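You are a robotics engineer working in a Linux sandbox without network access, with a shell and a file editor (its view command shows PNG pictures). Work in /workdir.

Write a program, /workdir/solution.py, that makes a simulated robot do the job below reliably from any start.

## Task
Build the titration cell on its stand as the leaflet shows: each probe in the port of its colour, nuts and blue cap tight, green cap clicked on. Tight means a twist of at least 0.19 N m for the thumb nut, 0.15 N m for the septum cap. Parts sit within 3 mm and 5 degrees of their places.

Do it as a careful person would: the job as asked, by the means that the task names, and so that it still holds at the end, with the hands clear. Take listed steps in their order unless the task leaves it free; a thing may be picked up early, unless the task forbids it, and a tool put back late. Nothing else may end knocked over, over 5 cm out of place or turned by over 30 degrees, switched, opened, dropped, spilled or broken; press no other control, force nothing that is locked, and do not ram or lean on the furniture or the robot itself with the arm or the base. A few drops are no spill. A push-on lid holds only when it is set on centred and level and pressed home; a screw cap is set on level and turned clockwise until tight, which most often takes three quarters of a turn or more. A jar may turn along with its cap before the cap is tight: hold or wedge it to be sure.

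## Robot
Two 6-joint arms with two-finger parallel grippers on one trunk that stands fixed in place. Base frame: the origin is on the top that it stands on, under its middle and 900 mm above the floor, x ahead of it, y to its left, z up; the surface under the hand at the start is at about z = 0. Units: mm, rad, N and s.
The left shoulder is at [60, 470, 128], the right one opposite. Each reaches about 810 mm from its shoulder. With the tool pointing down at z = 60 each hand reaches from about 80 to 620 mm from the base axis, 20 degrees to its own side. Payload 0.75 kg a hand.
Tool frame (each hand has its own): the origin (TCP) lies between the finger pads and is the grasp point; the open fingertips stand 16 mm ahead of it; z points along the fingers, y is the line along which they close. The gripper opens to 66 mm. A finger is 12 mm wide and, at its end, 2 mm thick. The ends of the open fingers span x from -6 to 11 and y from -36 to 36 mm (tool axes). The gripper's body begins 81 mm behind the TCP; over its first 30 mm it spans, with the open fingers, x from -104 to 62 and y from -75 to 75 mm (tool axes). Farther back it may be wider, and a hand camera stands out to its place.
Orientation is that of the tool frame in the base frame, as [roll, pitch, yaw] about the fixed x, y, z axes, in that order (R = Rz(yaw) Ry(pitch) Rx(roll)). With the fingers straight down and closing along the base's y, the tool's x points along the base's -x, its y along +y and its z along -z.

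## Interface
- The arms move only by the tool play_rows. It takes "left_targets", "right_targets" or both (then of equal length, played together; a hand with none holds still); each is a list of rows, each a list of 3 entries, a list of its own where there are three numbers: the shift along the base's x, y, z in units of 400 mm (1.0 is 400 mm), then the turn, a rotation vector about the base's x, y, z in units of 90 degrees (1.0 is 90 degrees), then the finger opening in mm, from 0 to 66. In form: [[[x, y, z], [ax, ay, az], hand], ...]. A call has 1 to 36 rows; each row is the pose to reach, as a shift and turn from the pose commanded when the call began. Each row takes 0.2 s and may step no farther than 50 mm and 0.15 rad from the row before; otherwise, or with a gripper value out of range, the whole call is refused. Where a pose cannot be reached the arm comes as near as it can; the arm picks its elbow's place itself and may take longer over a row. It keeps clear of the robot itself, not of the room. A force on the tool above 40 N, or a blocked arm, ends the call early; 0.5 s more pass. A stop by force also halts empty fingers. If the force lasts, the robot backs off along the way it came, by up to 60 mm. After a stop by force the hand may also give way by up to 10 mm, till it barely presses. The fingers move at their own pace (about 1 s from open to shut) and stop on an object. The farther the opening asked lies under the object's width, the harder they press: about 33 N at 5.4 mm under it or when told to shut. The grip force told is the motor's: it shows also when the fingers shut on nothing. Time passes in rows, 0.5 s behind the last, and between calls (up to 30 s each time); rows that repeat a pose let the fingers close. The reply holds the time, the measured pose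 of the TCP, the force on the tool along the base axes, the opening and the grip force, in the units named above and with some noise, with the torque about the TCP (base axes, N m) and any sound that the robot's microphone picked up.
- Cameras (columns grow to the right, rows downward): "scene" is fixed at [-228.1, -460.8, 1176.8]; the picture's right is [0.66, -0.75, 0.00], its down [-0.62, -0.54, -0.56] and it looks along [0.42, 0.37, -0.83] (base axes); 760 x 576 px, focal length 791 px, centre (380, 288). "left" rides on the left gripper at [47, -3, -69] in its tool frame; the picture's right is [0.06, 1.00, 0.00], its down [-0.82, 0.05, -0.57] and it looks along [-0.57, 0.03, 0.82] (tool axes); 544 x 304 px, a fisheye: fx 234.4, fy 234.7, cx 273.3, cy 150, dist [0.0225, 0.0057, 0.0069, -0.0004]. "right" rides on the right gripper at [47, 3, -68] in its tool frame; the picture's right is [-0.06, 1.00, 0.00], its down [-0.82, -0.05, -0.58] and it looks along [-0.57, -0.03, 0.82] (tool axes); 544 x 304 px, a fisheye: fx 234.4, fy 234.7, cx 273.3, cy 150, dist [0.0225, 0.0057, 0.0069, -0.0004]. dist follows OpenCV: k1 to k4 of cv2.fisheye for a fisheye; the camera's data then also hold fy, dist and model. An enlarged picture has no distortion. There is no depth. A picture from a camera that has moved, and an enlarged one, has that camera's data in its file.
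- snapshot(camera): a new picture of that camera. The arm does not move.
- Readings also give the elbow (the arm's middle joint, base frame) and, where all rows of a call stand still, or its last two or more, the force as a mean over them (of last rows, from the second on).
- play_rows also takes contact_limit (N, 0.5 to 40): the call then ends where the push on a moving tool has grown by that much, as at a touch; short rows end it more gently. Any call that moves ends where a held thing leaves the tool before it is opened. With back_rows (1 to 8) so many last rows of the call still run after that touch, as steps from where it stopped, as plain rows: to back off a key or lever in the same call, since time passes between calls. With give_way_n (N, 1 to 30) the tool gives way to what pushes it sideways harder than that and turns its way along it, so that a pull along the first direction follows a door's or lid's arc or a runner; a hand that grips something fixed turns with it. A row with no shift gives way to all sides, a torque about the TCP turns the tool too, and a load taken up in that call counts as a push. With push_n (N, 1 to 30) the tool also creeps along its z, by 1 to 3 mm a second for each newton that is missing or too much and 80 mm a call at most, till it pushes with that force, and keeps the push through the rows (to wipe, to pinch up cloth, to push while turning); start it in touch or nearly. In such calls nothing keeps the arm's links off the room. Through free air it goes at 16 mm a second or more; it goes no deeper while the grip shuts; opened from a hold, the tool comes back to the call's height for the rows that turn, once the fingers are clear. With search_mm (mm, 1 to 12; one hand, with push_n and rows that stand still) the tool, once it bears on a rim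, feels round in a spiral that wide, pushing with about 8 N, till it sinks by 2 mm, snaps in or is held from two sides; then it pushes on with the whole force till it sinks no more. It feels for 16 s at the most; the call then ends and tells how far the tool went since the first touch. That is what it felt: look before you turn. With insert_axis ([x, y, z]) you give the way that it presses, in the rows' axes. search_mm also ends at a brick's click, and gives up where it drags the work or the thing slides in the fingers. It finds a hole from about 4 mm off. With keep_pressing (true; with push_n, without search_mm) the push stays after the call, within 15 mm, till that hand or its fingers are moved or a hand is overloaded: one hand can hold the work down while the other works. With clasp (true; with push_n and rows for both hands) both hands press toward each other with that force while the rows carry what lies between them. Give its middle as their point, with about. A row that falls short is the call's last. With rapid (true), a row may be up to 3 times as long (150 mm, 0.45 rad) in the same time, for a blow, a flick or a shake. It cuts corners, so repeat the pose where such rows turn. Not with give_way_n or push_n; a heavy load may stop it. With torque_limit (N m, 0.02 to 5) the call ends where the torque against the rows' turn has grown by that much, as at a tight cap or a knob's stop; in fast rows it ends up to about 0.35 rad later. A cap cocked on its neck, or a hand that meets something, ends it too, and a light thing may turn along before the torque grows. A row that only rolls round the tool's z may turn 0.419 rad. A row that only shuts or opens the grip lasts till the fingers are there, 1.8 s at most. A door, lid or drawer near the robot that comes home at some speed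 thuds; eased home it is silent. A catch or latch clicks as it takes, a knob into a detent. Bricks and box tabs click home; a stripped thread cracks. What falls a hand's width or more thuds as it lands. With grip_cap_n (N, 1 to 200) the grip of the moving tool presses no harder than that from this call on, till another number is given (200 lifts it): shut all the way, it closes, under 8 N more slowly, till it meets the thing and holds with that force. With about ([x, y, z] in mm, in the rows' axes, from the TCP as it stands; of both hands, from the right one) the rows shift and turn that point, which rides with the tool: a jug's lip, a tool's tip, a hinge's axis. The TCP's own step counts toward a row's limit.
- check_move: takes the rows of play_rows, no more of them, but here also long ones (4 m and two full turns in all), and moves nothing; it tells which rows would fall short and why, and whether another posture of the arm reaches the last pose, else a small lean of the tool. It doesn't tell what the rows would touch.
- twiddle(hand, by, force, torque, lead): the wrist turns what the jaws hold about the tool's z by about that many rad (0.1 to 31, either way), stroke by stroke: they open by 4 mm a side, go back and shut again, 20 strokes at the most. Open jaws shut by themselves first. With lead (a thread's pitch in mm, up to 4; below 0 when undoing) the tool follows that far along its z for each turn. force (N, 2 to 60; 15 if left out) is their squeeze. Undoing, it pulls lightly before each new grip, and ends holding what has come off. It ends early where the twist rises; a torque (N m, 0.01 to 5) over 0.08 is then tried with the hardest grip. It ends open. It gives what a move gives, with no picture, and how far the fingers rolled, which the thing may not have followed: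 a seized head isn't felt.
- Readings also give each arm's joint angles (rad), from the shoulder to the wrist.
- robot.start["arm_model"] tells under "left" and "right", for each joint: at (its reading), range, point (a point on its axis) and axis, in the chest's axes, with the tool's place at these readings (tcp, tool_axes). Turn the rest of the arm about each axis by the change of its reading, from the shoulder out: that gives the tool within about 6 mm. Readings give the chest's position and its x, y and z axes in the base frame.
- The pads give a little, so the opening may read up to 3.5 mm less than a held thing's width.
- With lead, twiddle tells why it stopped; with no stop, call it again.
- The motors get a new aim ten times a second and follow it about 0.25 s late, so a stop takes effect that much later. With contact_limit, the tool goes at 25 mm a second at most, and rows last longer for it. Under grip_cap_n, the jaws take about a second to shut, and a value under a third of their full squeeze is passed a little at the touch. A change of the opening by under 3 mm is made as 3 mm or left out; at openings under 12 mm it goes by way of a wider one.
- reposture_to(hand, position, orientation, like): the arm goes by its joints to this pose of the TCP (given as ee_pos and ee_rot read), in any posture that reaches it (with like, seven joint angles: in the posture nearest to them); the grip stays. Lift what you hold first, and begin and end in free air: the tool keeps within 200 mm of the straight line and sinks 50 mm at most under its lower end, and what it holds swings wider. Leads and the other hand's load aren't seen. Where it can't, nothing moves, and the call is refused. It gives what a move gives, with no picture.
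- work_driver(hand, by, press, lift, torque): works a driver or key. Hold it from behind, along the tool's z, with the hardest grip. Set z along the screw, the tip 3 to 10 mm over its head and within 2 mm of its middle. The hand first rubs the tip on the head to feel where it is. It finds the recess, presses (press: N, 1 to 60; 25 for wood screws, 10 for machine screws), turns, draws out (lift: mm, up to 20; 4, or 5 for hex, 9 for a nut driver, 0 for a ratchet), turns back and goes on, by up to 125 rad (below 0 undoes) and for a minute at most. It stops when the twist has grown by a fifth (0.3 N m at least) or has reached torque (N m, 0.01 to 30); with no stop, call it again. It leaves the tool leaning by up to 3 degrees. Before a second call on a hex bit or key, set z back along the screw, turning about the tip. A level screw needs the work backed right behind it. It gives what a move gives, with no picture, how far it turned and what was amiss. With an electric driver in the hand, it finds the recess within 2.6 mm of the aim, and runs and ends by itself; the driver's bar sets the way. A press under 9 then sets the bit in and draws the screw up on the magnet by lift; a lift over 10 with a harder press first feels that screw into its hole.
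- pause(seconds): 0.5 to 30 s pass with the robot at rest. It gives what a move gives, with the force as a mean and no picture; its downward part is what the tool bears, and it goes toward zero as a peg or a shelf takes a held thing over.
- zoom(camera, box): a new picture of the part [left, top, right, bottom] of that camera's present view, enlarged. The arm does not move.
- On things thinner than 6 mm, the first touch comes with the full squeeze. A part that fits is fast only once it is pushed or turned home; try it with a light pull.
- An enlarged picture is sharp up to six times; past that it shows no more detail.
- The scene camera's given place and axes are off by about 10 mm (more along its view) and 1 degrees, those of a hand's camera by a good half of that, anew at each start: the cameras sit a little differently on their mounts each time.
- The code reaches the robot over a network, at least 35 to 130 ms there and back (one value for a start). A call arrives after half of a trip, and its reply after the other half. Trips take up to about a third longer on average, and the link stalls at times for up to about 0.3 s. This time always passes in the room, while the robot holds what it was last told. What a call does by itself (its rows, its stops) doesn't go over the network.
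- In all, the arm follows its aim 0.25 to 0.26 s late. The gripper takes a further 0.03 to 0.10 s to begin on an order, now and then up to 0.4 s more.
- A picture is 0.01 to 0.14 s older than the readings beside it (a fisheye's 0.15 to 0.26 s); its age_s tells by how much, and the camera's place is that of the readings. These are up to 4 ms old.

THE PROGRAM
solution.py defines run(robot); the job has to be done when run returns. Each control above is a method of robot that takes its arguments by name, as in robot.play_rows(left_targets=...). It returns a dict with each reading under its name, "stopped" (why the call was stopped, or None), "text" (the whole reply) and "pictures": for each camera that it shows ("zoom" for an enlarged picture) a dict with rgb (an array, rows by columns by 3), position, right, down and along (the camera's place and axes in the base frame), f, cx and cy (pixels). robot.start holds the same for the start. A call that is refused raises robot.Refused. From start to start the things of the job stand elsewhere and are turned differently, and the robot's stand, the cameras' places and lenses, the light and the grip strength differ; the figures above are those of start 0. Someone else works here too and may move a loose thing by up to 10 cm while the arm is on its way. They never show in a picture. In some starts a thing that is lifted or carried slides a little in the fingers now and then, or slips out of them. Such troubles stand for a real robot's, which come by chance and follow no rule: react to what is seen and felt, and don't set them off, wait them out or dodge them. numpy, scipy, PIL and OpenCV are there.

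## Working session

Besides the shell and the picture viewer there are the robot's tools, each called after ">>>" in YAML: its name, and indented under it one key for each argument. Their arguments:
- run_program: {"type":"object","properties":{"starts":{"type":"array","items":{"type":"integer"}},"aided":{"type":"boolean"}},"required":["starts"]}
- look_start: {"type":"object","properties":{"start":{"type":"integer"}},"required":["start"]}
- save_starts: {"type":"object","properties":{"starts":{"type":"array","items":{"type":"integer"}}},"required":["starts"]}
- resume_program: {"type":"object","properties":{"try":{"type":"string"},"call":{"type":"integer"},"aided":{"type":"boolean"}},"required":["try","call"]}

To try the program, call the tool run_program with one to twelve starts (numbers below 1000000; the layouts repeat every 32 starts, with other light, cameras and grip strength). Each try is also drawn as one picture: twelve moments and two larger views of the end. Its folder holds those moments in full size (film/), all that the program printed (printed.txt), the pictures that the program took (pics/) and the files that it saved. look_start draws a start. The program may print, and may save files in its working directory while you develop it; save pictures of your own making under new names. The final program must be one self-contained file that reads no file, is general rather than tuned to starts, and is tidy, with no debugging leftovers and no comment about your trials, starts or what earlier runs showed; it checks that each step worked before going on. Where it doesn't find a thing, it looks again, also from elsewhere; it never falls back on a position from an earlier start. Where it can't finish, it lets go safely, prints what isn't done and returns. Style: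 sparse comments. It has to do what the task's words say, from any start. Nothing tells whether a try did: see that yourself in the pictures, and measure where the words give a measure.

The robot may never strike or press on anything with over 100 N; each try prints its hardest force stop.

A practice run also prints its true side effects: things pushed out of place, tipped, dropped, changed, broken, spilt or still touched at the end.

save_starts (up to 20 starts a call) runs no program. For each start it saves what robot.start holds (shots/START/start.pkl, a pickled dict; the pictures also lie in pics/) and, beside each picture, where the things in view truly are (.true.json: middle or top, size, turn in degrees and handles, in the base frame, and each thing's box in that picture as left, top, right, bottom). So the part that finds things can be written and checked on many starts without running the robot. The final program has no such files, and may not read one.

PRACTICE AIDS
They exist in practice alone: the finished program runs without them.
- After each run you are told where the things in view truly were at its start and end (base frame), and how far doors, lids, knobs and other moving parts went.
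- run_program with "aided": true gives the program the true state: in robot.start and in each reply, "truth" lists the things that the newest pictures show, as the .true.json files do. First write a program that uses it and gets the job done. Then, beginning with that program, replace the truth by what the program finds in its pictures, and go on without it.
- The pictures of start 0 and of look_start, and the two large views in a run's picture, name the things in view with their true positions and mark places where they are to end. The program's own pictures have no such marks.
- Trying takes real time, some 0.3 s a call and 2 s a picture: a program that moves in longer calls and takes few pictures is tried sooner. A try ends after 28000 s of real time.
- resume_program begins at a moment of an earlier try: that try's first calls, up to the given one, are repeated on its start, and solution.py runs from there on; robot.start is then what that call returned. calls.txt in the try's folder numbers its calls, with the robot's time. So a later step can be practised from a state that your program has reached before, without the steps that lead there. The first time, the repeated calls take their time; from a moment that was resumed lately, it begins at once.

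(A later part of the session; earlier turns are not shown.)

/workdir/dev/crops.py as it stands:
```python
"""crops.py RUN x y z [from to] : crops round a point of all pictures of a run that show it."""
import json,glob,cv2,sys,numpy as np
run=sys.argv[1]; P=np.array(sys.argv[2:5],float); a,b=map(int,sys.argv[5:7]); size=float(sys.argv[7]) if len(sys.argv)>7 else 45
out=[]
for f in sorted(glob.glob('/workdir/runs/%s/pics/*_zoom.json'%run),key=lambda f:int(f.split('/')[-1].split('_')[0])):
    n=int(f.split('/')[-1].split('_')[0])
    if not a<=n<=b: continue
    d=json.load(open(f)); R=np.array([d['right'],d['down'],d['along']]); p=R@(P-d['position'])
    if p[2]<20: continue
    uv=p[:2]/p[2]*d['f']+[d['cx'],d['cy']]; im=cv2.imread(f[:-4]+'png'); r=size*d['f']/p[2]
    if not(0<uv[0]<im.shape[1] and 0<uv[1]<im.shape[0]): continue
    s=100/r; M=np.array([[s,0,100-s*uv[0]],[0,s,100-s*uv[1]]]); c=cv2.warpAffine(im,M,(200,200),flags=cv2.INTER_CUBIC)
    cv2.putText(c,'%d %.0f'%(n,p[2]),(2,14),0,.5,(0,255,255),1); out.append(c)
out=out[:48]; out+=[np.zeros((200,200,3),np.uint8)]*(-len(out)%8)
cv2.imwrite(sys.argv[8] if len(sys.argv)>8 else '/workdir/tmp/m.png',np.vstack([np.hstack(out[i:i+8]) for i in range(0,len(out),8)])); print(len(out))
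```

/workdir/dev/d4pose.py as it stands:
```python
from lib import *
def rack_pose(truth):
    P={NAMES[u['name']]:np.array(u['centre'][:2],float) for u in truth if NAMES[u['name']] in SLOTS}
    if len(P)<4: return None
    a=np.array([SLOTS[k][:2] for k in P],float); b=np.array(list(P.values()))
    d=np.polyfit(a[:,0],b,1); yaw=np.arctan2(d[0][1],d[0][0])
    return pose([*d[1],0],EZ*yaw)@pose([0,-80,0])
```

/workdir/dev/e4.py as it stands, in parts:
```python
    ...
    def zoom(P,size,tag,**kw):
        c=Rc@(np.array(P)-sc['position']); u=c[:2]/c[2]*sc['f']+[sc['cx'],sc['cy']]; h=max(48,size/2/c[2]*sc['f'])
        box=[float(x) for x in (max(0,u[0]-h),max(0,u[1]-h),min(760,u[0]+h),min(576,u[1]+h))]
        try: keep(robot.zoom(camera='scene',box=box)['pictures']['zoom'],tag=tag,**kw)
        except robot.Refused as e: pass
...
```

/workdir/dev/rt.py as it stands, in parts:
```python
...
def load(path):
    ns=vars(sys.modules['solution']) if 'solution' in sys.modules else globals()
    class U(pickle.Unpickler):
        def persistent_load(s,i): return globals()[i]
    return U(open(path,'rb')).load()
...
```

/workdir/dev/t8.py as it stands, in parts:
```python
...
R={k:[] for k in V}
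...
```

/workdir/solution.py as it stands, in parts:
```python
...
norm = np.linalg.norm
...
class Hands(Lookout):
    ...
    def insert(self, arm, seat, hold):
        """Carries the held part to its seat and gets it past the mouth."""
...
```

View /workdir/runs/050_start312/film.png

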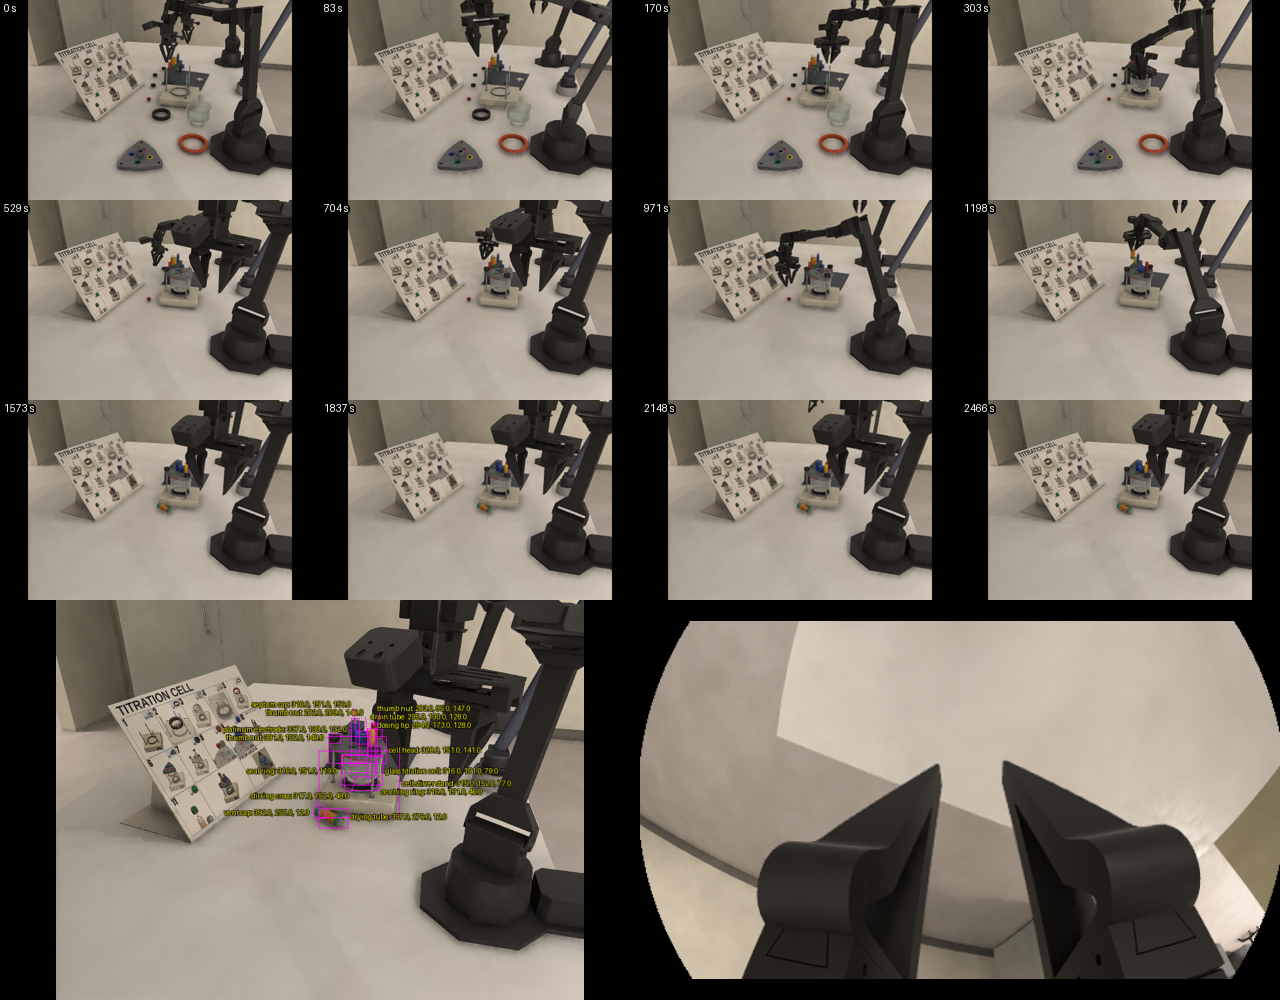

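View /workdir/runs/050_start313/film.png

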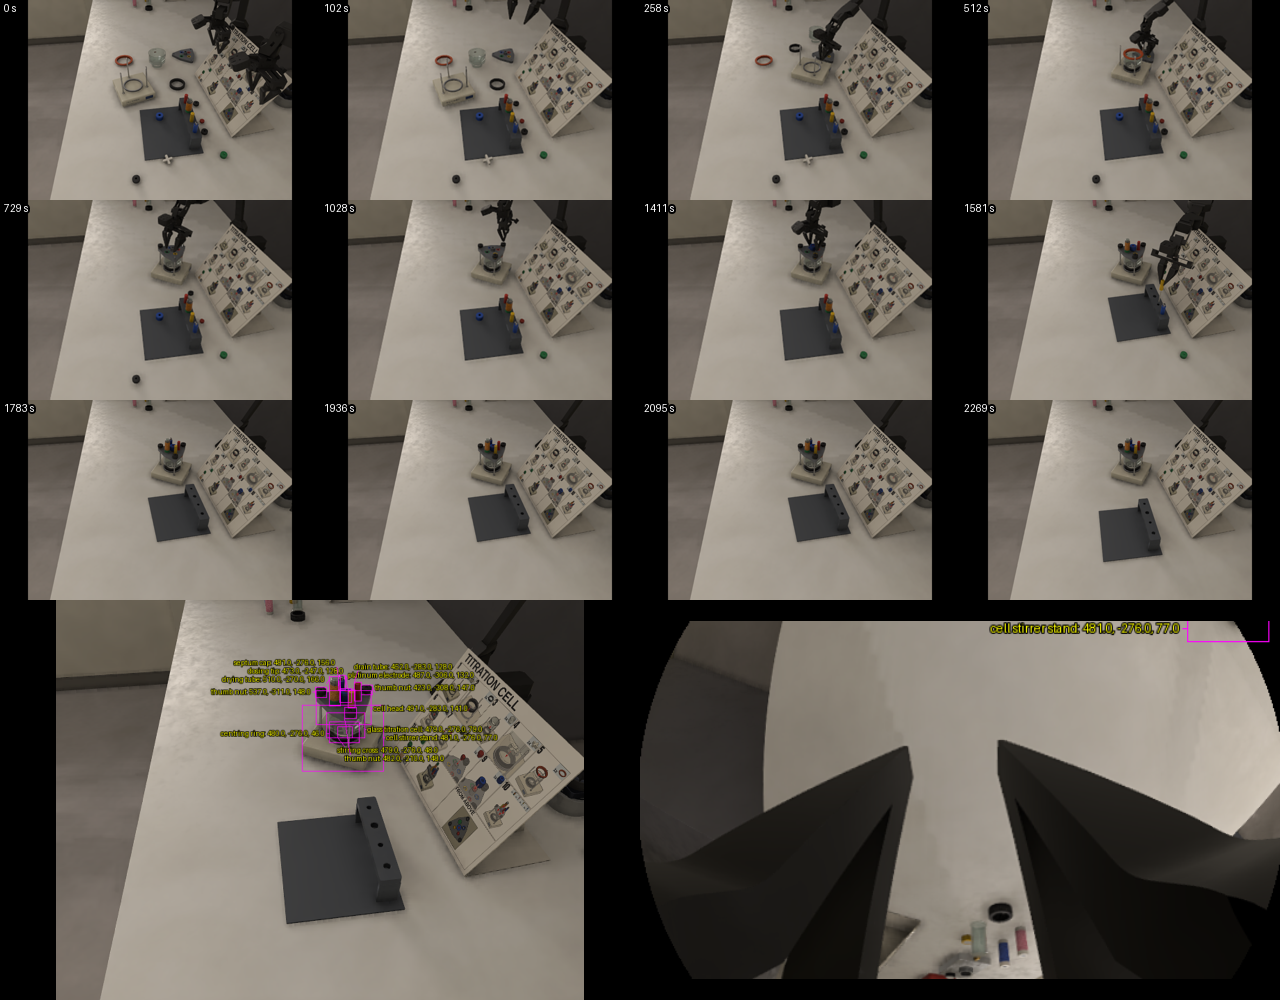

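```bash
cd /workdir; awk '$2>1230 && $2<1600 {printf "%s:%s:%s ", $1,int($2),substr($4,1,1)}' runs/050_start312/calls.txt; echo; python dev/crops.py 050_start312 337 173 190 690 830 70 tmp/m.png; grep -n "def plan_move" -B48 -A42 src/45_plan.py
```

```text
656:1230:p 657:1231:p 658:1234:p 659:1235:s 660:1241:p 661:1241:z 662:1243:p 663:1243:z 664:1243:z 665:1245:p 666:1246:p 667:1247:p 668:1249:p 669:1253:p 670:1254:p 671:1255:p 672:1257:p 673:1260:p 674:1260:z 675:1260:z 676:1268:p 677:1270:p 678:1275:p 679:1281:p 680:1281:z 681:1283:p 682:1283:z 683:1285:p 684:1286:p 685:1287:p 686:1291:p 687:1291:s 688:1296:p 689:1297:z 690:1298:p 691:1298:z 692:1298:z 693:1300:p 694:1301:p 695:1306:p 696:1308:p 697:1309:p 698:1310:p 699:1313:p 700:1314:z 701:1314:z 702:1320:p 703:1324:p 704:1331:p 705:1334:p 706:1334:z 707:1336:p 708:1337:z 709:1338:p 710:1340:p 711:1341:p 712:1342:p 713:1345:p 714:1345:s 715:1349:p 716:1349:z 717:1351:p 718:1351:z 719:1351:z 720:1352:p 721:1353:p 722:1355:p 723:1358:p 724:1359:p 725:1360:p 726:1362:p 727:1362:z 728:1362:z 729:1363:z 730:1363:z 731:1363:z 732:1363:z 733:1363:z 734:1367:p 735:1367:z 736:1372:p 737:1373:p 738:1374:z 739:1377:p 740:1378:z 741:1384:p 742:1384:z 743:1387:p 744:1387:z 745:1393:p 746:1394:p 747:1394:z 748:1395:z 749:1396:z 750:1396:z 751:1404:p 752:1407:p 753:1407:z 754:1410:p 755:1410:z 756:1414:p 757:1414:z 758:1419:p 759:1421:p 760:1421:z 761:1425:p 762:1425:z 763:1428:p 764:1428:z 765:1434:p 766:1434:z 767:1435:z 768:1435:z 769:1436:z 770:1436:z 771:1443:p 772:1443:z 773:1448:p 774:1448:z 775:1452:p 776:1454:p 777:1454:z 778:1459:p 779:1459:z 780:1464:p 781:1465:z 782:1468:p 783:1468:z 784:1473:p 785:1473:z 786:1473:z 787:1474:z 788:1474:z 789:1480:p 790:1483:p 791:1483:z 792:1487:p 793:1487:z 794:1491:p 795:1494:p 796:1494:z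 797:1499:p 798:1499:z 799:1502:p 800:1502:z 801:1507:p 802:1509:p 803:1509:z 804:1510:z 805:1511:z 806:1511:z 807:1512:z 808:1519:p 809:1519:z 810:1523:p 811:1524:z 812:1528:p 813:1531:p 814:1531:z 815:1536:p 816:1537:p 817:1538:z 818:1543:p 819:1543:z 820:1546:p 821:1546:z 822:1550:p 823:1551:z 824:1551:z 825:1552:z 826:1552:z 827:1558:p 828:1562:p 829:1562:z 830:1566:p 831:1566:z 832:1571:p 833:1573:p 834:1573:z 835:1577:p 836:1580:p 837:1581:z 838:1584:p 839:1584:z 840:1588:p 841:1588:z 842:1592:p 843:1592:z 844:1593:z 845:1593:z 846:1594:z 847:1594:z 
32
347-    """The order of the seats in which the probes least hinder each other."""
348-    @cache
349-    def best(left):
350-        moved, orders = {world[seat.kind]: seat.T for seat in waiting if seat not in left}, []
351-        for seat in left:
352-            plan, rest = plan_probe(world, seat, (), moved), best(tuple(other for other in left if other is not seat))
353-            orders.append((norm([plan.cost if plan else 999, rest[0]], 6), [seat] + rest[1]))
354-        return min(orders, key=lambda order: order[0], default=(0, []))
355-
356-    return best(tuple(waiting))[1]
357-
358-
359-def free_spots(world, thing, avoid):
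360-    """Places on the table or the mat where the thing has room, with how much."""
361-    spots = np.array([(x, y, 9.0) for x in range(20, 680, 16) for y in range(-640, 641, 16)])
362-    spots = spots[np.minimum(reach("left", spots), reach("right", spots)) < 600]
363-    bodies = world.fixtures() + [(t.shape, t.T) for t in world.things if t.known and t is not thing] + avoid
364-    gaps = np.min([solid.distance(carry(inv(T), spots + EZ * z)) for shape, T in bodies for solid in shape.solids
365-                   for z in (0, 55) if solid.high[2] > 5], axis=0) - thing.shape.width / 2
366-    for spot, gap in zip(spots[gaps > 15], gaps[gaps > 15]):
367-        height = world.ground_at(thing, spot)[0]
368-        if height != 2:
369-            yield np.array([*spot[:2], height]), gap
370-
371-
372-def plan_relay(world, thing, goal, onward=lambda T: True, avoid=[], failed=()):
373-    """A stop on the table, from which the thing can go onward to the goal, and the plan to get there; or None."""
374-    def strain(place, gap):
375-        there = min(max(reach(side, place), reach(side, thing.middle), 570) for side in sides)
376-        further = min(max(reach(side, place), 520) + max(reach(side, goal), 480) for side in SIDES)
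377-        return there + 2 * further - 2 * min(gap, 70) + .05 * norm(place - thing.middle)
378-
379-    hold = HOLDS[thing.kind]
380-    for holds in ([hold], [hold.cramped(thing.shape, care) for care in (.4, 0)]):
381-        picks = sorted((plan._replace(cost=plan.cost + 20 * (not each.care)) for each in holds
382-                        for plan in plan_picks(world, thing, thing.T, each)), key=lambda plan: plan.cost)
383-        sides, tried = {plan.side for plan in picks}, []
384-        picks = sorted((plan for side in sides for plan in [p for p in picks if p.side == side][:8]),
385-                       key=lambda plan: plan.slope)
386-        for place, _ in sorted(free_spots(world, thing, avoid) if picks else [], key=lambda spot: strain(*spot)):
387-            if len(tried) < 70 and all(norm(place - other) > 30 for other in tried):
388-                tried.append(place)
389-                stop = Seat(thing.kind, GROUND, pose(place, EZ * yaw_of(thing.T)), column=holds[0].lift, push=0)
390-                plan = plan_place(world, thing, picks, stop, failed)
391-                if plan and onward(stop.T):
392-                    return stop, plan
393-
394-
395:def plan_move(world, thing, seat, failed=()):
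396-    """The seat itself or a stop on the way to it, and the plan to take the thing there; or None."""
397-    if thing.kind in SLOTS:
398-        plan = plan_probe(world, seat, failed)
399-        return plan and (seat, plan)
400-    for hold in (seat.hold, seat.hold.finer()):
401-        plan = plan_transfer(world, thing, thing.T, seat, hold, failed)
402-        move = (seat, plan) if plan else plan_relay(
403-            world, thing, seat.T[:3, 3], lambda T: plan_transfer(world, thing, T, seat, hold), failed=failed)
404-        if move:
405-            return move
406-    return plan_relay(world, thing, seat.T[:3, 3], failed=failed)
407-
408-
409-def plan_righting(world, thing):
410-    """How to take a toppled part by its rim, the posture from which to set it down as near to upright as the hand
411-    can tilt, and the tilt at which it then comes to rest. In a corner it is first brought out as it lies."""
412-    def tool(centre, slope, roll):
413-        return centre @ rot(-EY * slope * DEG) @ DOWN @ rot(EZ * roll) @ pose((-3.2, 0, 6 - TIP))
414-
415-    x, _, z = thing.shape.solids[0].middle
416-    rooms, options = {side: Room(world, side, {thing: None}) for side in SIDES}, []
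417-    for side, care, slope, roll in product(SIDES, (1, .4), range(-54, 43, 6), (0, np.pi)):
418-        hold, grip = replace(HOLDS[thing.kind], lift=50, care=care), tool(pose((x, 0, max(z, 10))), slope, roll)
419-        stance = rooms[side].stance([thing.T @ grip], hold.opening, hold.lift, care)
420-        for turn in (0, *range(46, min(thing.tilt, 54 - slope) + 1, 4)) if stance else ():
421-            cost = stance.cost + 40 * (care < 1) + (slope ** 2 + (slope + turn) ** 2) / 40 + 2 * (thing.tilt - turn)
422-            options.append((Plan(cost + 500 * (not turn), side, hold, slope, grip), roll, turn))
423-    spots = list(free_spots(world, thing, []))
424-    for plan, roll, turn in sorted(options, key=lambda option: option[0].cost):
425-        spots.sort(key=lambda spot: abs(reach(plan.side, spot[0]) - 460) - 3 * min(spot[1], 70))
426-        for place, _ in spots[:60:6]:
427-            tools = [tool(pose(place + 12 * EZ, EZ * yaw * DEG), plan.slope + turn, roll) for yaw in range(0, 360, 15)]
428-            stance = rooms[plan.side].stance(tools, plan.hold.opening, 50)
429-            if stance:
430-                return plan, stance.above, min((0, *TOPPLED[thing.kind]), key=lambda t: abs(thing.tilt - turn - t))
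431-    raise Trouble(f"no arm can set the toppled {thing.kind} upright")
432-
433-
434-def upright_room(world, place):
435-    """By how many mm the better arm can reach past a place with its hand upright above the cell."""
436-    rooms = []
437-    for side, limb in world.limbs.items():
```

View /workdir/tmp/m.png

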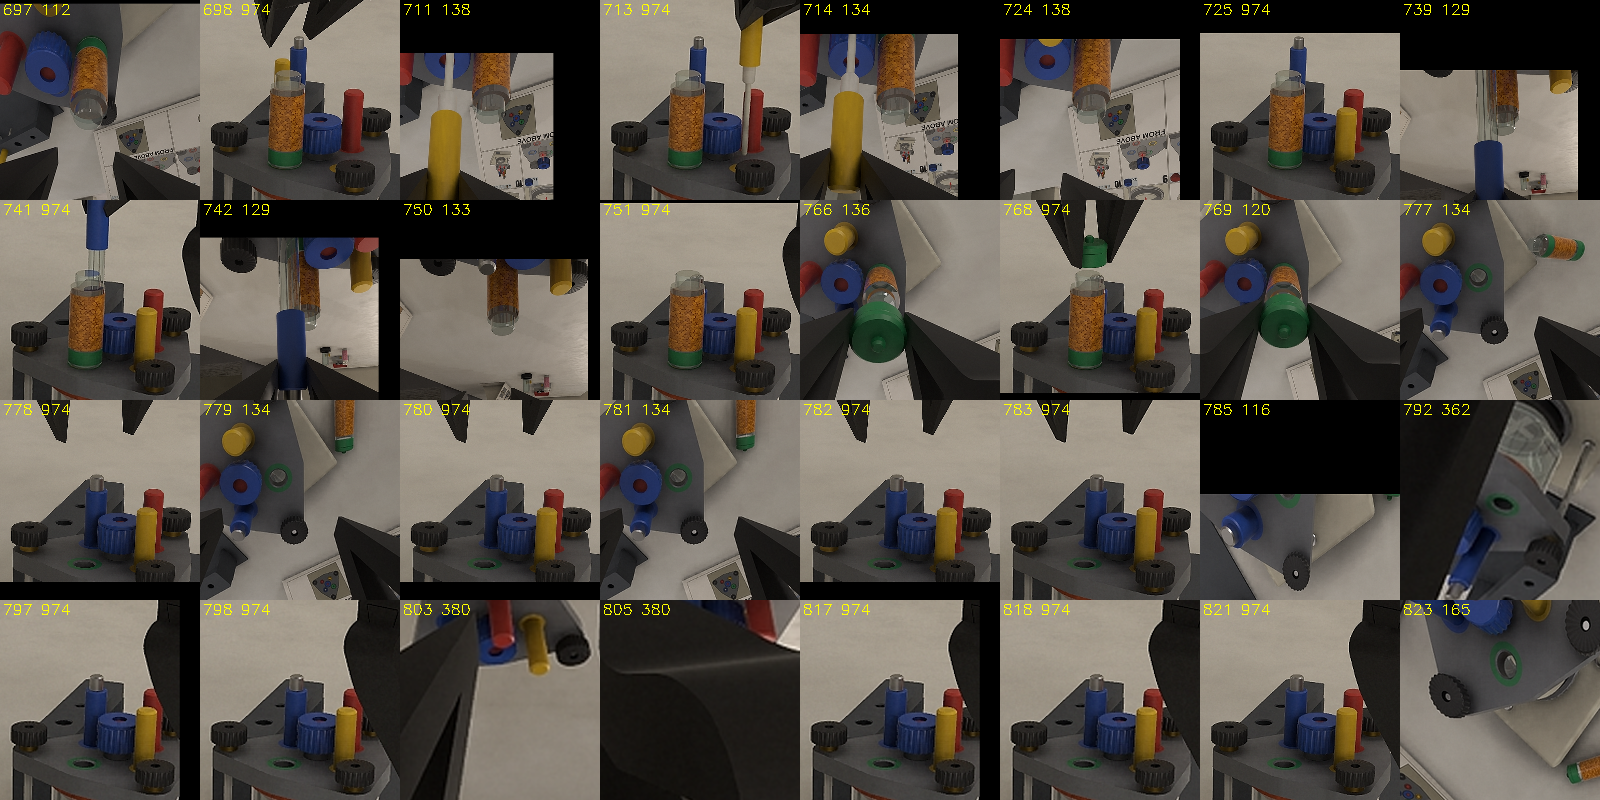

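```bash
cd /workdir; python - <<'E'
import json,numpy as np
d=json.load(open('runs/050_start312/pics/000_scene.json')); R=np.array([d['right'],d['down'],d['along']]); p=R@(np.array((337,173,195))-d['position']); print(p[:2]/p[2]*d['f']+[d['cx'],d['cy']])
uv=p[:2]/p[2]*d['f']+[d['cx'],d['cy']]; box=[int(v) for v in(*(uv-62),*(uv+62))]
open('solution.py','w').write('''
import numpy as np
BOX=%s
def run(robot):
    r=robot.start
    side=min(("left","right"),key=lambda s:np.linalg.norm(np.array(r[s+"_ee_pos"])-(337,173,200)))
    def show(tag,r):
        z=robot.zoom(camera="scene",box=BOX); h=robot.zoom(camera=side,box=[170,60,380,220])
        t=[(u["name"][:4],u["centre"],u["tilt"]) for u in z.get("truth") or [] if u["name"] in("drying tube","vent cap")]
        print(tag,side,*[r[side+k] for k in("_ee_pos","_ee_rot","_ft_force","_width")],r.get("heard"),t)
    show("start",r)
    show("open",robot.play_rows(**{side+"_targets":[[[0,0,0],[0,0,0],54.8]]}))
    for dz in(4,8,14,14):
        show("up",robot.play_rows(**{side+"_targets":[[[0,0,dz/400],[0,0,0],54.8]]*2}))
'''%box)
E
cat > tmp/h313.py <<'E'
import sys,time; sys.path.insert(0,'/workdir/tmp')
E
sed -n 1,210p src/45_plan.py | sed -n 84,210p; sed -n 322,346p src/45_plan.py
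```

```text
[433.11666642 178.92472113]
LONGEST_PULL = 125.0
# The stand, pulled by a rod, turns like a trailer whose hitch has a length between these.
HITCHES = 110, 400


def with_margin(points, reach=0.0):
    """Adds to each point the room it needs, which grows with its distance from the fingertips."""
    return np.c_[points, .05 * np.minimum(norm(points, axis=1) + reach, 300)]


@cache
def hand_points(opening):
    fingers = finger_shapes(0).surface(6)
    fingers = fingers[fingers[:, 2] < TIP - 5]
    return [with_margin(fingers + np.sign(fingers[:, 1:2]) * EY * opening / 2), with_margin(HAND.surface(11))]


def supposed(thing, moved):
    if moved.get(thing) is not None:
        return moved[thing]
    return supposed(thing.parent, moved) @ thing.local if isinstance(thing.parent, Thing) else thing.T


def backed(T, by, slant):
    """A tool pose drawn back: straight up, or along the fingers."""
    return T @ pose(-EZ * by) if slant else pose(EZ * by) @ T


class Room:
    """What an arm has to keep clear of, with some things moved or (None) taken away."""
    FOREARM_POINTS = with_margin(FOREARM.surface(22), 300)

    def __init__(self, world, side, moved={}, more=()):
        bodies = [*world.fixtures(), *more]
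        bodies += [(t.shape, supposed(t, moved)) for t in world.things if t.known and moved.get(t, 0) is not None]
        self.side, self.limb = side, world.limbs[side]
        self.solids = [(solid, inv(T)) for shape, T in bodies for solid in shape.solids]
        corners = [carry(T, solid.corners) for shape, T in bodies for solid in shape.solids]
        self.low, self.high = np.array([c.min(0) for c in corners]), np.array([c.max(0) for c in corners])

    def gap(self, points, margins, most, floor=True):
        margins = np.broadcast_to(margins, len(points))
        least = min((points[:, 2] - margins).min(), most) if floor else most
        low, high = self.low - most - margins.max(), self.high + most + margins.max()
        for i in np.flatnonzero(((low < points.max(0)) & (high > points.min(0))).all(1)):
            near = ((points > low[i]) & (points < high[i])).all(1)
            if near.any():
                solid, back = self.solids[i]
                least = min(least, (solid.distance(carry(back, points[near])) - margins[near]).min())
        return least

    def arm_gap(self, q, opening, load=None, most=18.0, care=1.0):
        frames = chain(self.side, q)
        clouds = [(frames[-1], points) for points in hand_points(round(opening))]
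        clouds += [(frames[2], self.FOREARM_POINTS)] + ([] if load is None else [(frames[-1], load)])
        return min(self.gap(carry(T, points[:, :3]), points[:, 3] * care, most) for T, points in clouds)

    def stance(self, tools, opening, column, care=1.0, slant=False):
        """The cost, index and upper joint angles of the best tool pose to come down to, or None."""
        options, best = [], None
        for i, T in enumerate(tools):
            ends = (solve_joints(self.side, backed(T, height, slant)) for height in (column, 0))
            ends = list(takewhile(lambda q: self.limb.allows(q, SPARE * max(care, 0)), ends))
            if len(ends) == 2 and abs(ends[0] - ends[1]).max() < 1:
                stretched = 200 * max(0, .78 - ends[0][2]) ** 2
                options.append((12 * abs(ends[1][3]) + ends[1][5] ** 2 / 2 + stretched, i, ends))
        for cost, i, (high, low) in sorted(options, key=lambda option: option[:2]):
            if best and cost >= best.cost:
                break
            gap = 7.0
            for share in np.linspace(0, 1, int(column / 30) + 2):
                if gap > 1:
                    q = follow(self.side, low + (high - low) * share, backed(tools[i], column * share, slant))
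                    gap = self.arm_gap(q, opening, most=gap, care=care)
            cost += (7 - gap) ** 2 / 2
            if gap > 1 and not (best and cost >= best.cost):
                best = Stance(cost, i, high)
        return best

    def some_stance(self, tools, opening, column, slant=False):
        """A stance for a move that was planned before, if need be with less margin than then."""
        for care in (1, .4, -.3):
            stance = self.stance(tools, opening, column, care, slant)
            if stance:
                return stance
        raise Trouble("there is no room for the hand")

    def route(self, start, goal, opening, load=None):
        """Waypoints from start to goal, by way of raised postures where the straight way is not free."""
        nodes = [start, *raised(self.side, start), *raised(self.side, goal), goal]
        half, last = len(nodes) // 2, len(nodes) - 1

        @cache
        def free(a, b, margin, care):
            ends = [self.arm_gap(q, opening, load, care=care) for q in (start, goal)]
            shares = np.linspace(0, 1, int(joint_travel(nodes[a], nodes[b]) / min(22, 6 + margin)) + 2)[1:]
            for share in sorted(shares, key=lambda share: share * 7.3 % 1):
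                q = nodes[a] + (nodes[b] - nodes[a]) * share
                needed = min(margin, *(gap - 2 + joint_travel(q, end) * margin / 160
                                       for gap, end in zip(ends, (start, goal))))
                if not self.limb.allows(q, -.01) or self.arm_gap(q, opening, load, needed + 1, care) < needed:
                    return False
            return True

        ways = [list(dict.fromkeys((0, a, b, last))) for a in range(half) for b in range(half, last + 1)]
        ways.sort(key=lambda way: sum(joint_travel(nodes[a], nodes[b]) + 40 for a, b in zip(way, way[1:])))
        for margins, way in product(((16, 1), (8, 1), (2, 1), (2, .3)), ways):
            if all(free(*leg, *margins) for leg in sorted(zip(way, way[1:]), key=lambda leg: leg[0] < half <= leg[1])):
                return [nodes[i] for i in way[1:]]
        raise Trouble("there is no free way for the arm")


def raised(side, q):
    """Postures with the wrist higher and, as needed or by choice, nearer, or with the hand swung up."""
    x, y, z = chain(side, q)[4, :3, 3] - shoulder(side)
    for rise, share, swung in ((50, 1, 0), (110, 1, 0), (180, 1, 0), (270, 1, 0), (60, .75, 0), (180, .7, 0),
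                               (300, .6, 0), (60, 1, .2), (150, 1, .3)):
        height = min(z + rise, 500)
        radius = np.clip(np.hypot(x, y) * share, 220, np.sqrt(592 ** 2 - height ** 2))
        change = posture(side, radius, 0, height + 128 - LINKS[5, 2])[1:3] - q[1:3]
        up = q + np.r_[0, change, 0, 0, 0]
        if abs(q[3]) < .6:
            up[4] = np.clip(q[4] - change.sum() - swung, .3, 2)
        yield up
    for slant in (False, True):
        yield follow(side, q, backed(chain(side, q)[-1], 90, slant))

        stance = room.stance([thing.T @ grip for grip in grips], hold.opening, TURNING_LIFT, care)
        if stance:
            q = solve_joints(side, thing.T @ grips[stance.index])
            spun = [np.r_[q[:5], roll] for roll in np.linspace(-2.7, 2.7, 12)]
            if all(room.arm_gap(angles, hold.opening, care=care) > 0 for angles in spun):
                cost = stance.cost + joint_travel(limb.angles, q) / 100 - 100 * care
                plans.append(Plan(cost, side, replace(hold, lift=TURNING_LIFT), 0, grips[stance.index]))
    if not plans:
        raise Trouble(f"no arm has room to turn the {thing.kind}")
    return min(plans, key=lambda plan: plan.cost)


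def slot_seat(world, kind, slot):
    return Seat(kind, world["rack"], slot, RACK_TOP - slot[2, 3], HOLDS[kind].lift)


def plan_probe(world, seat, failed=(), moved={}):
    thing = world[seat.kind]
    for hold in (seat.hold, seat.hold.finer()):
        plan = plan_transfer(world, thing, thing.T, seat, hold, failed, moved)
        if plan:
            return plan._replace(cost=plan.cost + 100 * (hold.care < 1))


def plan_order(world, waiting):
```

>>> resume_program:
  try: "050_start312"
  call: 724
  aided: true

```text
start 312: the program ran to its end; ended at 1366 s after 17 calls; force stops 0; side effects: none; picture: runs/051_start312/film.png
truly, at the start (base frame, mm): cell stirrer stand middle [317.0, 150.0, 77.0], turned -90.0 degrees; centring ring middle [369.0, 318.0, 8.0], turned 34.0 degrees; glass titration cell middle [216.0, 343.0, 41.0], turned 49.0 degrees; stirring cross middle [242.0, -95.0, 10.0], turned 0.0 degrees; seal ring middle [220.0, 478.0, 6.0], turned -89.0 degrees; cell head middle [385.0, 594.0, 16.0], turned -45.0 degrees; rubber septum middle [457.0, 197.0, 7.0], turned -35.0 degrees; drying tube middle [398.0, -94.0, 101.0], turned -98.0 degrees; platinum electrode middle [384.0, -193.0, 67.0], turned -98.0 degrees; dosing tip middle [391.0, -144.0, 63.0], turned -98.0 degrees; drain tube middle [406.0, -45.0, 63.0], turned -98.0 degrees; thumb nut middle [478.0, -228.0, 9.0], turned -11.0 degrees; thumb nut middle [476.0, 42.0, 9.0], turned -132.0 degrees; thumb nut middle [504.0, -104.0, 9.0], turned 165.0 degrees; septum cap middle [371.0, -292.0, 11.0], turned -138.0 degrees; vent cap middle [306.0, -34.0, 14.0], turned -96.0 degrees
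truly, at the end (base frame, mm): cell stirrer stand middle [315.0, 152.0, 77.0], turned -90.0 degrees; centring ring middle [316.0, 151.0, 46.0], turned 6.0 degrees; glass titration cell middle [316.0, 151.0, 79.0], turned 32.0 degrees; stirring cross middle [317.0, 152.0, 48.0], turned -22.0 degrees; seal ring middle [316.0, 151.0, 119.0], turned -158.0 degrees; cell head middle [328.0, 151.0, 141.0], turned -90.0 degrees; rubber septum middle [316.0, 152.0, 157.0], turned -65.0 degrees; drying tube middle [361.0, 270.0, 29.0], turned -46.0 degrees; platinum electrode middle [337.0, 130.0, 132.0], turned -164.0 degrees; dosing tip middle [294.0, 173.0, 128.0], turned -77.0 degrees; drain tube middle [295.0, 130.0, 128.0], turned -27.0 degrees; thumb nut middle [283.0, 95.0, 147.0], turned -139.0 degrees; thumb nut middle [381.0, 152.0, 148.0], turned -150.0 degrees; thumb nut middle [282.0, 209.0, 148.0], turned -43.0 degrees; septum cap middle [316.0, 151.0, 156.0], turned 118.0 degrees; vent cap middle [345.0, 238.0, 49.0], turned -41.0 degrees
start left [327.7, 168.9, 216.5] [-3.072, 0.018, 2.361] [-1.8, 2.2, -3.4] 23.8 None [('dryi', [336.0, 173.0, 167.0], 1), ('vent', [335.0, 172.0, 207.0], 2)]
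open left [326.9, 168.5, 216.9] [-3.068, 0.018, 2.36] [1.0, -1.0, 0.3] 54.7 None [('dryi', [340.0, 177.0, 171.0], 10), ('vent', [344.0, 183.0, 211.0], 10)]
up left [326.9, 168.7, 218.9] [-3.068, 0.016, 2.36] [-2.3, 1.9, -3.9] 54.7 None [('dryi', [340.0, 178.0, 173.0], 9), ('vent', [344.0, 183.0, 213.0], 9)]
up left [327.1, 168.4, 227.5] [-3.068, 0.018, 2.358] [-3.6, 2.9, -3.6] 54.7 None [('dryi', [343.0, 181.0, 179.0], 3), ('vent', [344.0, 183.0, 220.0], 3)]
up left [327.2, 169.0, 243.9] [-3.068, 0.023, 2.356] [-3.5, 3.5, -3.9] 54.7 None [('dryi', [348.0, 187.0, 179.0], 4), ('vent', [346.0, 185.0, 220.0], 4)]
up left [327.3, 169.1, 258.5] [-3.068, 0.026, 2.355] [-5.0, 4.0, -3.7] 54.7 thud [('dryi', [362.0, 286.0, 45.0], 26), ('vent', [363.0, 268.0, 81.0], 26)]
```

```bash
cd /workdir; cp tmp/solution_050.py solution.py; ls runs/051_start312/pics/*.png | tail -14; python - <<'E'
import glob,cv2,numpy as np
fs=sorted(glob.glob('runs/051_start312/pics/*_zoom.png'))[-12:]
im=[cv2.resize(cv2.imread(f),(390,390) if i%2==0 else (390,297)) for i,f in enumerate(fs)]
cv2.imwrite('tmp/m.png',np.vstack([np.hstack(im[0:8:2]),np.hstack(im[1:8:2])]))
E
```

```text
runs/051_start312/pics/785_zoom.png
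runs/051_start312/pics/786_zoom.png
runs/051_start312/pics/788_zoom.png
runs/051_start312/pics/789_zoom.png
runs/051_start312/pics/791_zoom.png
runs/051_start312/pics/792_zoom.png
runs/051_start312/pics/794_zoom.png
runs/051_start312/pics/795_zoom.png
runs/051_start312/pics/797_zoom.png
runs/051_start312/pics/798_zoom.png
runs/051_start312/pics/800_zoom.png
runs/051_start312/pics/801_zoom.png
```

View /workdir/tmp/m.png

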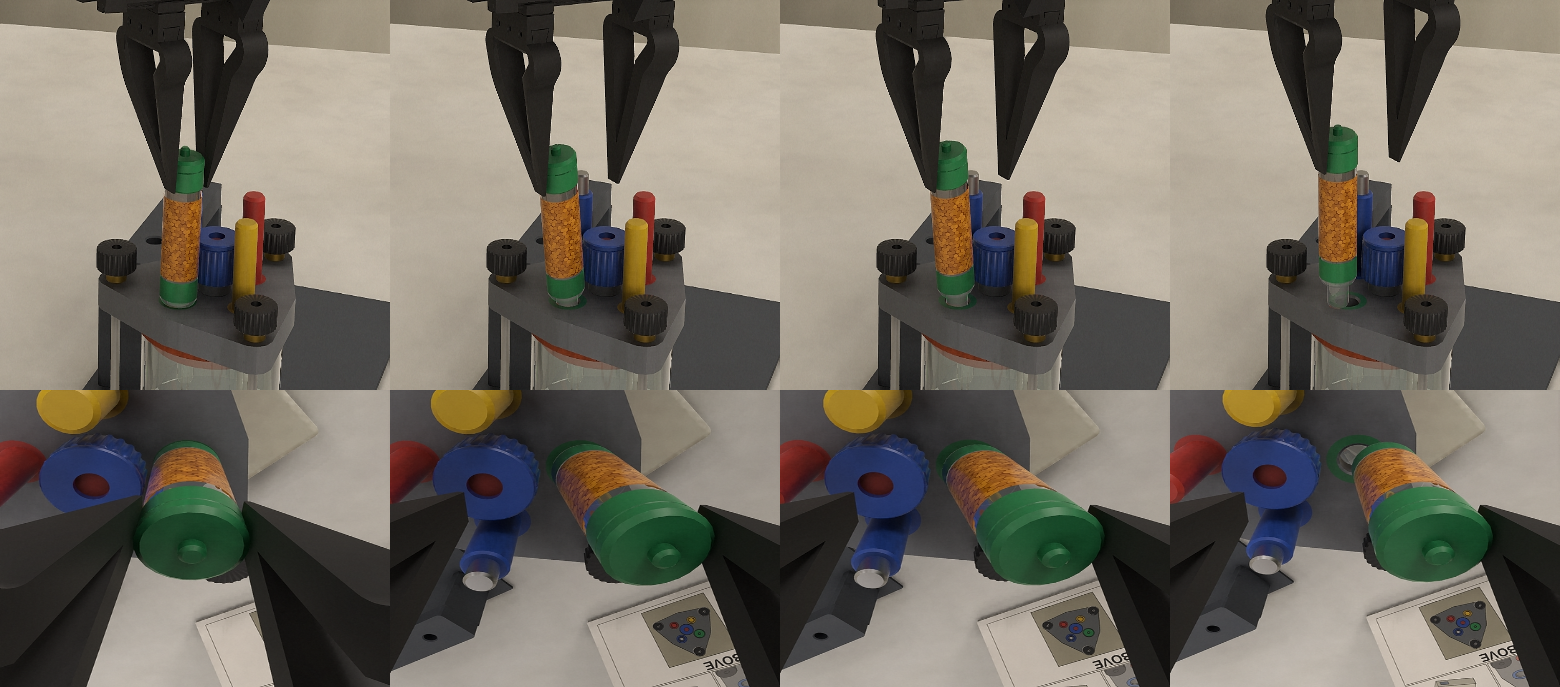

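```bash
cd /workdir; cat > dev/rel.py <<'E'
import sys
open('/workdir/solution.py','w').write('''
import numpy as np
def run(robot):
    def go(dz,roll,w,n=2):
        rows=[[[0,0,dz*min(k+1,n)/n/400],[0,0,roll*min(k+1,n)/n/(np.pi/2)],w] for k in range(n+(n>1))]
        r=robot.play_rows(left_targets=rows)
        z=robot.zoom(camera="scene",box=[371,116,495,240])
        t=[(u["centre"],u["tilt"]) for u in z.get("truth") or [] if u["name"] in("vent cap",)]
        print((dz,roll,w),*[r["left"+k] for k in("_ee_pos","_ft_force","_width")],r.get("heard") or "",t)
    for step in %s: go(*step)
'''%sys.argv[1])
E
python dev/rel.py "[(0,0,30,1),(-5,0,30),(-5,0,30),(0,0,54.8,1),(14,0,54.8),(40,0,54.8,4)]"
```

```text
(no output)
```

>>> resume_program:
  try: "050_start312"
  call: 724
  aided: true

```text
start 312: the program ran to its end; ended at 1367 s after 12 calls; force stops 0; side effects: none; picture: runs/052_start312/film.png
truly, at the start (base frame, mm): cell stirrer stand middle [317.0, 150.0, 77.0], turned -90.0 degrees; centring ring middle [369.0, 318.0, 8.0], turned 34.0 degrees; glass titration cell middle [216.0, 343.0, 41.0], turned 49.0 degrees; stirring cross middle [242.0, -95.0, 10.0], turned 0.0 degrees; seal ring middle [220.0, 478.0, 6.0], turned -89.0 degrees; cell head middle [385.0, 594.0, 16.0], turned -45.0 degrees; rubber septum middle [457.0, 197.0, 7.0], turned -35.0 degrees; drying tube middle [398.0, -94.0, 101.0], turned -98.0 degrees; platinum electrode middle [384.0, -193.0, 67.0], turned -98.0 degrees; dosing tip middle [391.0, -144.0, 63.0], turned -98.0 degrees; drain tube middle [406.0, -45.0, 63.0], turned -98.0 degrees; thumb nut middle [478.0, -228.0, 9.0], turned -11.0 degrees; thumb nut middle [476.0, 42.0,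 9.0], turned -132.0 degrees; thumb nut middle [504.0, -104.0, 9.0], turned 165.0 degrees; septum cap middle [371.0, -292.0, 11.0], turned -138.0 degrees; vent cap middle [306.0, -34.0, 14.0], turned -96.0 degrees
truly, at the end (base frame, mm): cell stirrer stand middle [315.0, 152.0, 77.0], turned -90.0 degrees; centring ring middle [316.0, 151.0, 46.0], turned 6.0 degrees; glass titration cell middle [316.0, 151.0, 79.0], turned 32.0 degrees; stirring cross middle [317.0, 152.0, 48.0], turned -22.0 degrees; seal ring middle [316.0, 151.0, 119.0], turned -158.0 degrees; cell head middle [328.0, 151.0, 141.0], turned -90.0 degrees; rubber septum middle [316.0, 152.0, 157.0], turned -65.0 degrees; drying tube middle [337.0, 173.0, 166.0], turned -96.0 degrees; platinum electrode middle [337.0, 130.0, 132.0], turned -164.0 degrees; dosing tip middle [294.0, 173.0, 128.0], turned -77.0 degrees; drain tube middle [295.0, 130.0, 128.0], turned -27.0 degrees; thumb nut middle [283.0, 95.0, 147.0], turned -140.0 degrees; thumb nut middle [381.0, 152.0, 148.0], turned -150.0 degrees; thumb nut middle [282.0, 209.0, 148.0], turned -43.0 degrees; septum cap middle [316.0, 151.0, 156.0], turned 118.0 degrees; vent cap middle [337.0, 173.0, 207.0], turned -88.0 degrees
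(0, 0, 30) [327.3, 168.5, 216.7] [-0.3, -0.6, 0.6] 29.6  [([336.0, 174.0, 208.0], 1)]
(-5, 0, 30) [329.3, 168.6, 213.9] [2.8, -4.1, 3.6] 29.6  [([337.0, 173.0, 207.0], 0)]
(-5, 0, 30) [329.1, 168.6, 209.3] [3.4, -3.0, 2.3] 29.6  [([337.0, 173.0, 207.0], 0)]
(0, 0, 54.8) [328.9, 168.9, 208.9] [3.4, -3.4, 1.4] 54.7  [([337.0, 173.0, 207.0], 0)]
(14, 0, 54.8) [328.1, 170.2, 218.4] [-1.2, 2.0, -3.5] 54.7  [([337.0, 173.0, 207.0], 0)]
(40, 0, 54.8) [328.4, 170.1, 264.4] [-3.8, 6.0, -4.0] 54.7  [([337.0, 173.0, 207.0], 0)]
```

```bash
cd /workdir; cp tmp/solution_050.py solution.py
```

```text
(no output)
```

```bash
cd /workdir; python dev/rel.py "[(0,0,30,1),(0,0,30),(0,0,54.8,1),(-5,0,54.8),(-5,0,54.8),(-5,0,54.8),(14,0,54.8),(40,0,54.8,4)]"; cat dev/dry.py | head -70; sed -n 1,40p dev/worlds.py; python - <<'E'
import json,glob,numpy as np
np.set_printoptions(suppress=True,precision=0)
fs=sorted(glob.glob('runs/050_start313/pics/*_zoom.json'),key=lambda f:int(f.split('/')[-1].split('_')[0]))
out=[]
for f in fs:
    d=json.load(open(f)); n=int(f.split('/')[-1].split('_')[0]); P=np.array(d['position'])
    if P[2]<130 and n>960: out.append('%d:%s'%(n,P))
print(*out)
E
```

```text
"""Dry run of Job's logic. usage: dry.py N... (N>=100: synthetic)"""
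from lib import *
WS=pickle.load(open('worlds.pkl','rb'))
SMALL=('nut','septum','blue cap','green cap','cross')
def note(*a): pass
def layout(s):
    rng=np.random.default_rng(s)
    b=s if s<100 else [3,4,15,17][s%4] if s>=1000 else s%20
    things=list(WS[b]['things']); leaf=WS[b]['leaflet']; R=dict(things)['rack']
    if b in(5,6,9,13,18): leaf=R@pose([-290 if b==5 else -240,245,0])
    have=[k for k,T in things]; missing=[k for k in set(SMALL) if k not in have]+['nut']*(3-have.count('nut'))
    if s>=100:
        missing=list(SMALL)+['nut']*2; things=[(k,T) for k,T in things if k not in SMALL]
        G=pose(np.r_[rng.uniform(-20,20,2),0]); things=[(k,G@T) for k,T in things]; leaf=G@leaf; R=G@R
    for k in missing:
        while True:
            p=carry(R,[rng.uniform(-400,215),rng.uniform(-280,280),0]); sh=SHAPES[k]
            if min(reach(h,p) for h in SIDES)>755 or p[0]<60: continue
            bodies=[(SHAPES[a],T) for a,T in things]+[(LEAFLET,leaf),(MAST,np.eye(4))]+[(FOOT,pose(shoulder(h)*(1,1,0))) for h in SIDES]
            gap=min(so.distance(carry(inv(T),p+EZ*np.array([[8],[65]]))).min() if not so.bore else norm(carry(inv(T),p)[:2])-so.high[0] for shp,T in bodies for so in shp.solids if so.high[2]>5)
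            q=carry(inv(leaf),p)
            if gap<sh.width/2+12 or abs(q[0])<230 and q[1]>0: continue
            out=(abs(carry(inv(R),p)[:2])-(125,110)).max()
            things.append((k,pose(p*(1,1,0)+EZ*4*(out<0),EZ*rng.uniform(0,7)))); break
    return things,leaf
class Dry(Job):
    def __init__(self,s):
        self.rng=np.random.default_rng(s); things,leaf=layout(s)
        W=self.world=World(); W.leaflet=leaf
        for kind,T in things:
            t=next(t for t in W.things if t.kind==kind and not t.known); t.reset(GROUND,T,0.); t.known=True
        for k in SLOTS: W[k].attach(W['rack'])
        for h,l in W.limbs.items(): l.read(outlook(h,*PARKED))
        self.robot=type('R',(),{'Refused':type('X',(Exception,),{})}); self.arms={}
        self.seats=seats(W); self.todo=list(self.seats); self.txt=[]; self.ims=[]; self.pulls=0
    def name(self,plan): return '%s%d%s'%(plan.side[0],plan.slope,'*%d'%np.round(angle_between(plan.grip[:3,2],-EZ)/DEG) if plan.hold.care<1 else '')
    def transfer(self,th,seat,plan):
        W=self.world; side,grip,hold=plan.side,plan.grip,plan.hold; R=Room(W,side); R2=Room(W,side,{th:None})
        self.txt.append(('%s:%s' if seat.parent is not GROUND else '(%s:%s)')%(th.kind[:3],self.name(plan)))
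        hi=R2.some_stance([th.T@grip],hold.opening,hold.lift).above
        opts=[seat.local()@t for t in seat.turns(grip)]; to=room_for(W,side,th,seat.parent).some_stance([seat.parent.T@t@grip for t in opts],hold.width+hold.release,seat.column)
        if abs(hi[3])>1: self.txt[-1]+='~%.1f'%hi[3]
        try:
            R.route(outlook(side,*PARKED),hi,hold.opening); R2.route(hi,to.above,hold.width,with_margin(carry(inv(grip),th.shape.surface(8))))
        except Trouble: self.txt[-1]+='/NOWAY'; raise
        th.reset(seat.parent,opts[to.index],0.); th.snapped=True
    def turn(self,th,thread,turns,easy=0):
        p=plan_turn(self.world,th)
        if easy: self.txt[-1]+='@'+p.side[0]
        return True
    def pull(self,d):
        W=self.world; p=plan_pull(W,d.rod,d.shift)
        if not p: self.txt.append('PULL?'); raise Trouble('no pull')
        self.txt.append('D%d,%d%s'%(*p[0][:2],self.name(p[1])))
        W['stand'].reset(GROUND,trail(W['stand'].T,d.rod,p[0]*self.rng.uniform(.88,1.08),self.rng.uniform(120,350)),0.)
    def slide(self,goal):
        W=self.world; p=plan_bar(W,goal)
        if not p: self.txt.append('BAR?'); raise Trouble('no bar')
        self.txt.append('R%d,%d%s'%(*(goal-W['rack'].T)[:2,3],self.name(p))+'@%d'%p.grip[0,3])
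        W['rack'].reset(GROUND,pose(self.rng.normal(0,4,3)*(1,1,0))@goal@rot(EZ*self.rng.normal(0,.03)),0.)
    def check_table(self): pass
    def find(self,th): pass
    def sight(self,*a): pass
    def dry(self):
        try: self.build(); self.persist(self.return_rack,5); return True
        except Trouble as t: self.txt.append('FAIL '+str(t)); return False
if __name__=='__main__':
    ids=[i for a in sys.argv[1:] for i in (range(*map(int,a.split(':'))) if ':' in a else [int(a)])]
    for s in ids:
        t0=time.time(); J=Dry(s); ok=J.dry()
"""True worlds of starts 0..19 -> worlds.pkl"""
from cl import *
from d4pose import rack_pose
out={}
for s in range(20):
    D=pickle.load(open(f'../shots/{s}/start.pkl','rb')); T={}
    for f in glob.glob(f'../shots/{s}/pics/*.true.json'):
        for u in json.load(open(f))['things']: T[(u['name'],tuple(u['centre']))]=u
    truth=list(T.values())
    try: truth=pickle.load(open(f'../runs/008_start{s}/log.pkl','rb'))['start']['truth']
    except Exception: pass
    W=World(); W.take_in('scene',D['pictures']['scene']); W.find_leaflet()
    c=[c for c in C if c['s']==s and c['tag']=='full']
    if c: W=world_of(c[0])[0]; W.leaflet=None; W.find_leaflet()
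    if W.leaflet_score<.54 or abs(W.leaflet[1,3])>400: W.leaflet=pose([580,80,0],-EZ*np.pi/2)
    things=[(NAMES[u['name']],true_pose(u)) for u in truth]; R=rack_pose(truth)
    if R is not None and 'rack' not in dict(things): things.append(('rack',R))
    out[s]=dict(things=things,leaflet=W.leaflet); print(s,len(things),set(SHAPES)-set(dict(things)),round(W.leaflet_score,2),W.leaflet[:2,3])
pickle.dump(out,open('worlds.pkl','wb'))
975:[467. 248. 110.] 977:[466. 245.  65.] 985:[ 76. 234. 106.] 987:[ 78. 235.  67.] 990:[ 82. 231.  48.] 1000:[107. 196.  90.] 1002:[107. 196.  82.] 1010:[107. 199.  90.] 1013:[107. 200.  66.] 1020:[ 79. 229. 110.] 1022:[ 83. 229.  67.] 1030:[ 82. 229. 110.] 1032:[ 84. 229.  69.] 1035:[ 89. 226.  50.] 1043:[103. 192. 100.] 1045:[105. 191.  89.] 1052:[105. 194. 102.] 1055:[104. 197.  73.] 1062:[ 82. 228. 110.] 1064:[ 84. 226.  68.] 1071:[102. 246. 109.] 1073:[101. 246.  70.] 1076:[104. 245.  49.] 1085:[106. 221. 128.] 1087:[106. 220.  85.] 1094:[ 95. 238. 127.] 1096:[ 91. 241.  90.] 1099:[ 91. 245.  68.] 1106:[ 90. 245. 127.] 1108:[ 89. 246.  83.] 1115:[ 90. 246. 129.] 1117:[ 86. 251.  87.] 1120:[ 82. 253.  68.] 1128:[ 84. 254. 118.] 1130:[ 86. 253.  74.] 1137:[ 82. 255. 119.] 1139:[ 78. 259.  78.] 1142:[ 78. 259.  58.] 1149:[ 97. 244. 118.] 1151:[ 99. 243.  74.] 1158:[ 80. 227. 120.] 1160:[ 75. 231.  80.] 1163:[ 75. 231.  80.] 1173:[109. 187.  99.] 1175:[106. 187.  89.] 1182:[106. 190. 100.] 1185:[104. 191.  72.] 1195:[100. 199. 127.] 1197:[100. 198.  83.] 1207:[112. 213. 126.] 1209:[110. 211.  87.] 1212:[111. 211.  68.] 1220:[ 93. 250. 118.] 1222:[ 93. 249.  74.] 1230:[ 94. 249. 119.] 1232:[ 89. 252.  79.] 1235:[ 90. 252.  60.] 1244:[107. 214.  98.] 1246:[108. 213.  88.] 1254:[108. 216.  98.] 1257:[107. 216.  72.] 1266:[114. 206.  93.] 1268:[115.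 207.  80.] 1276:[106. 197.  92.] 1279:[107. 198.  66.]
```

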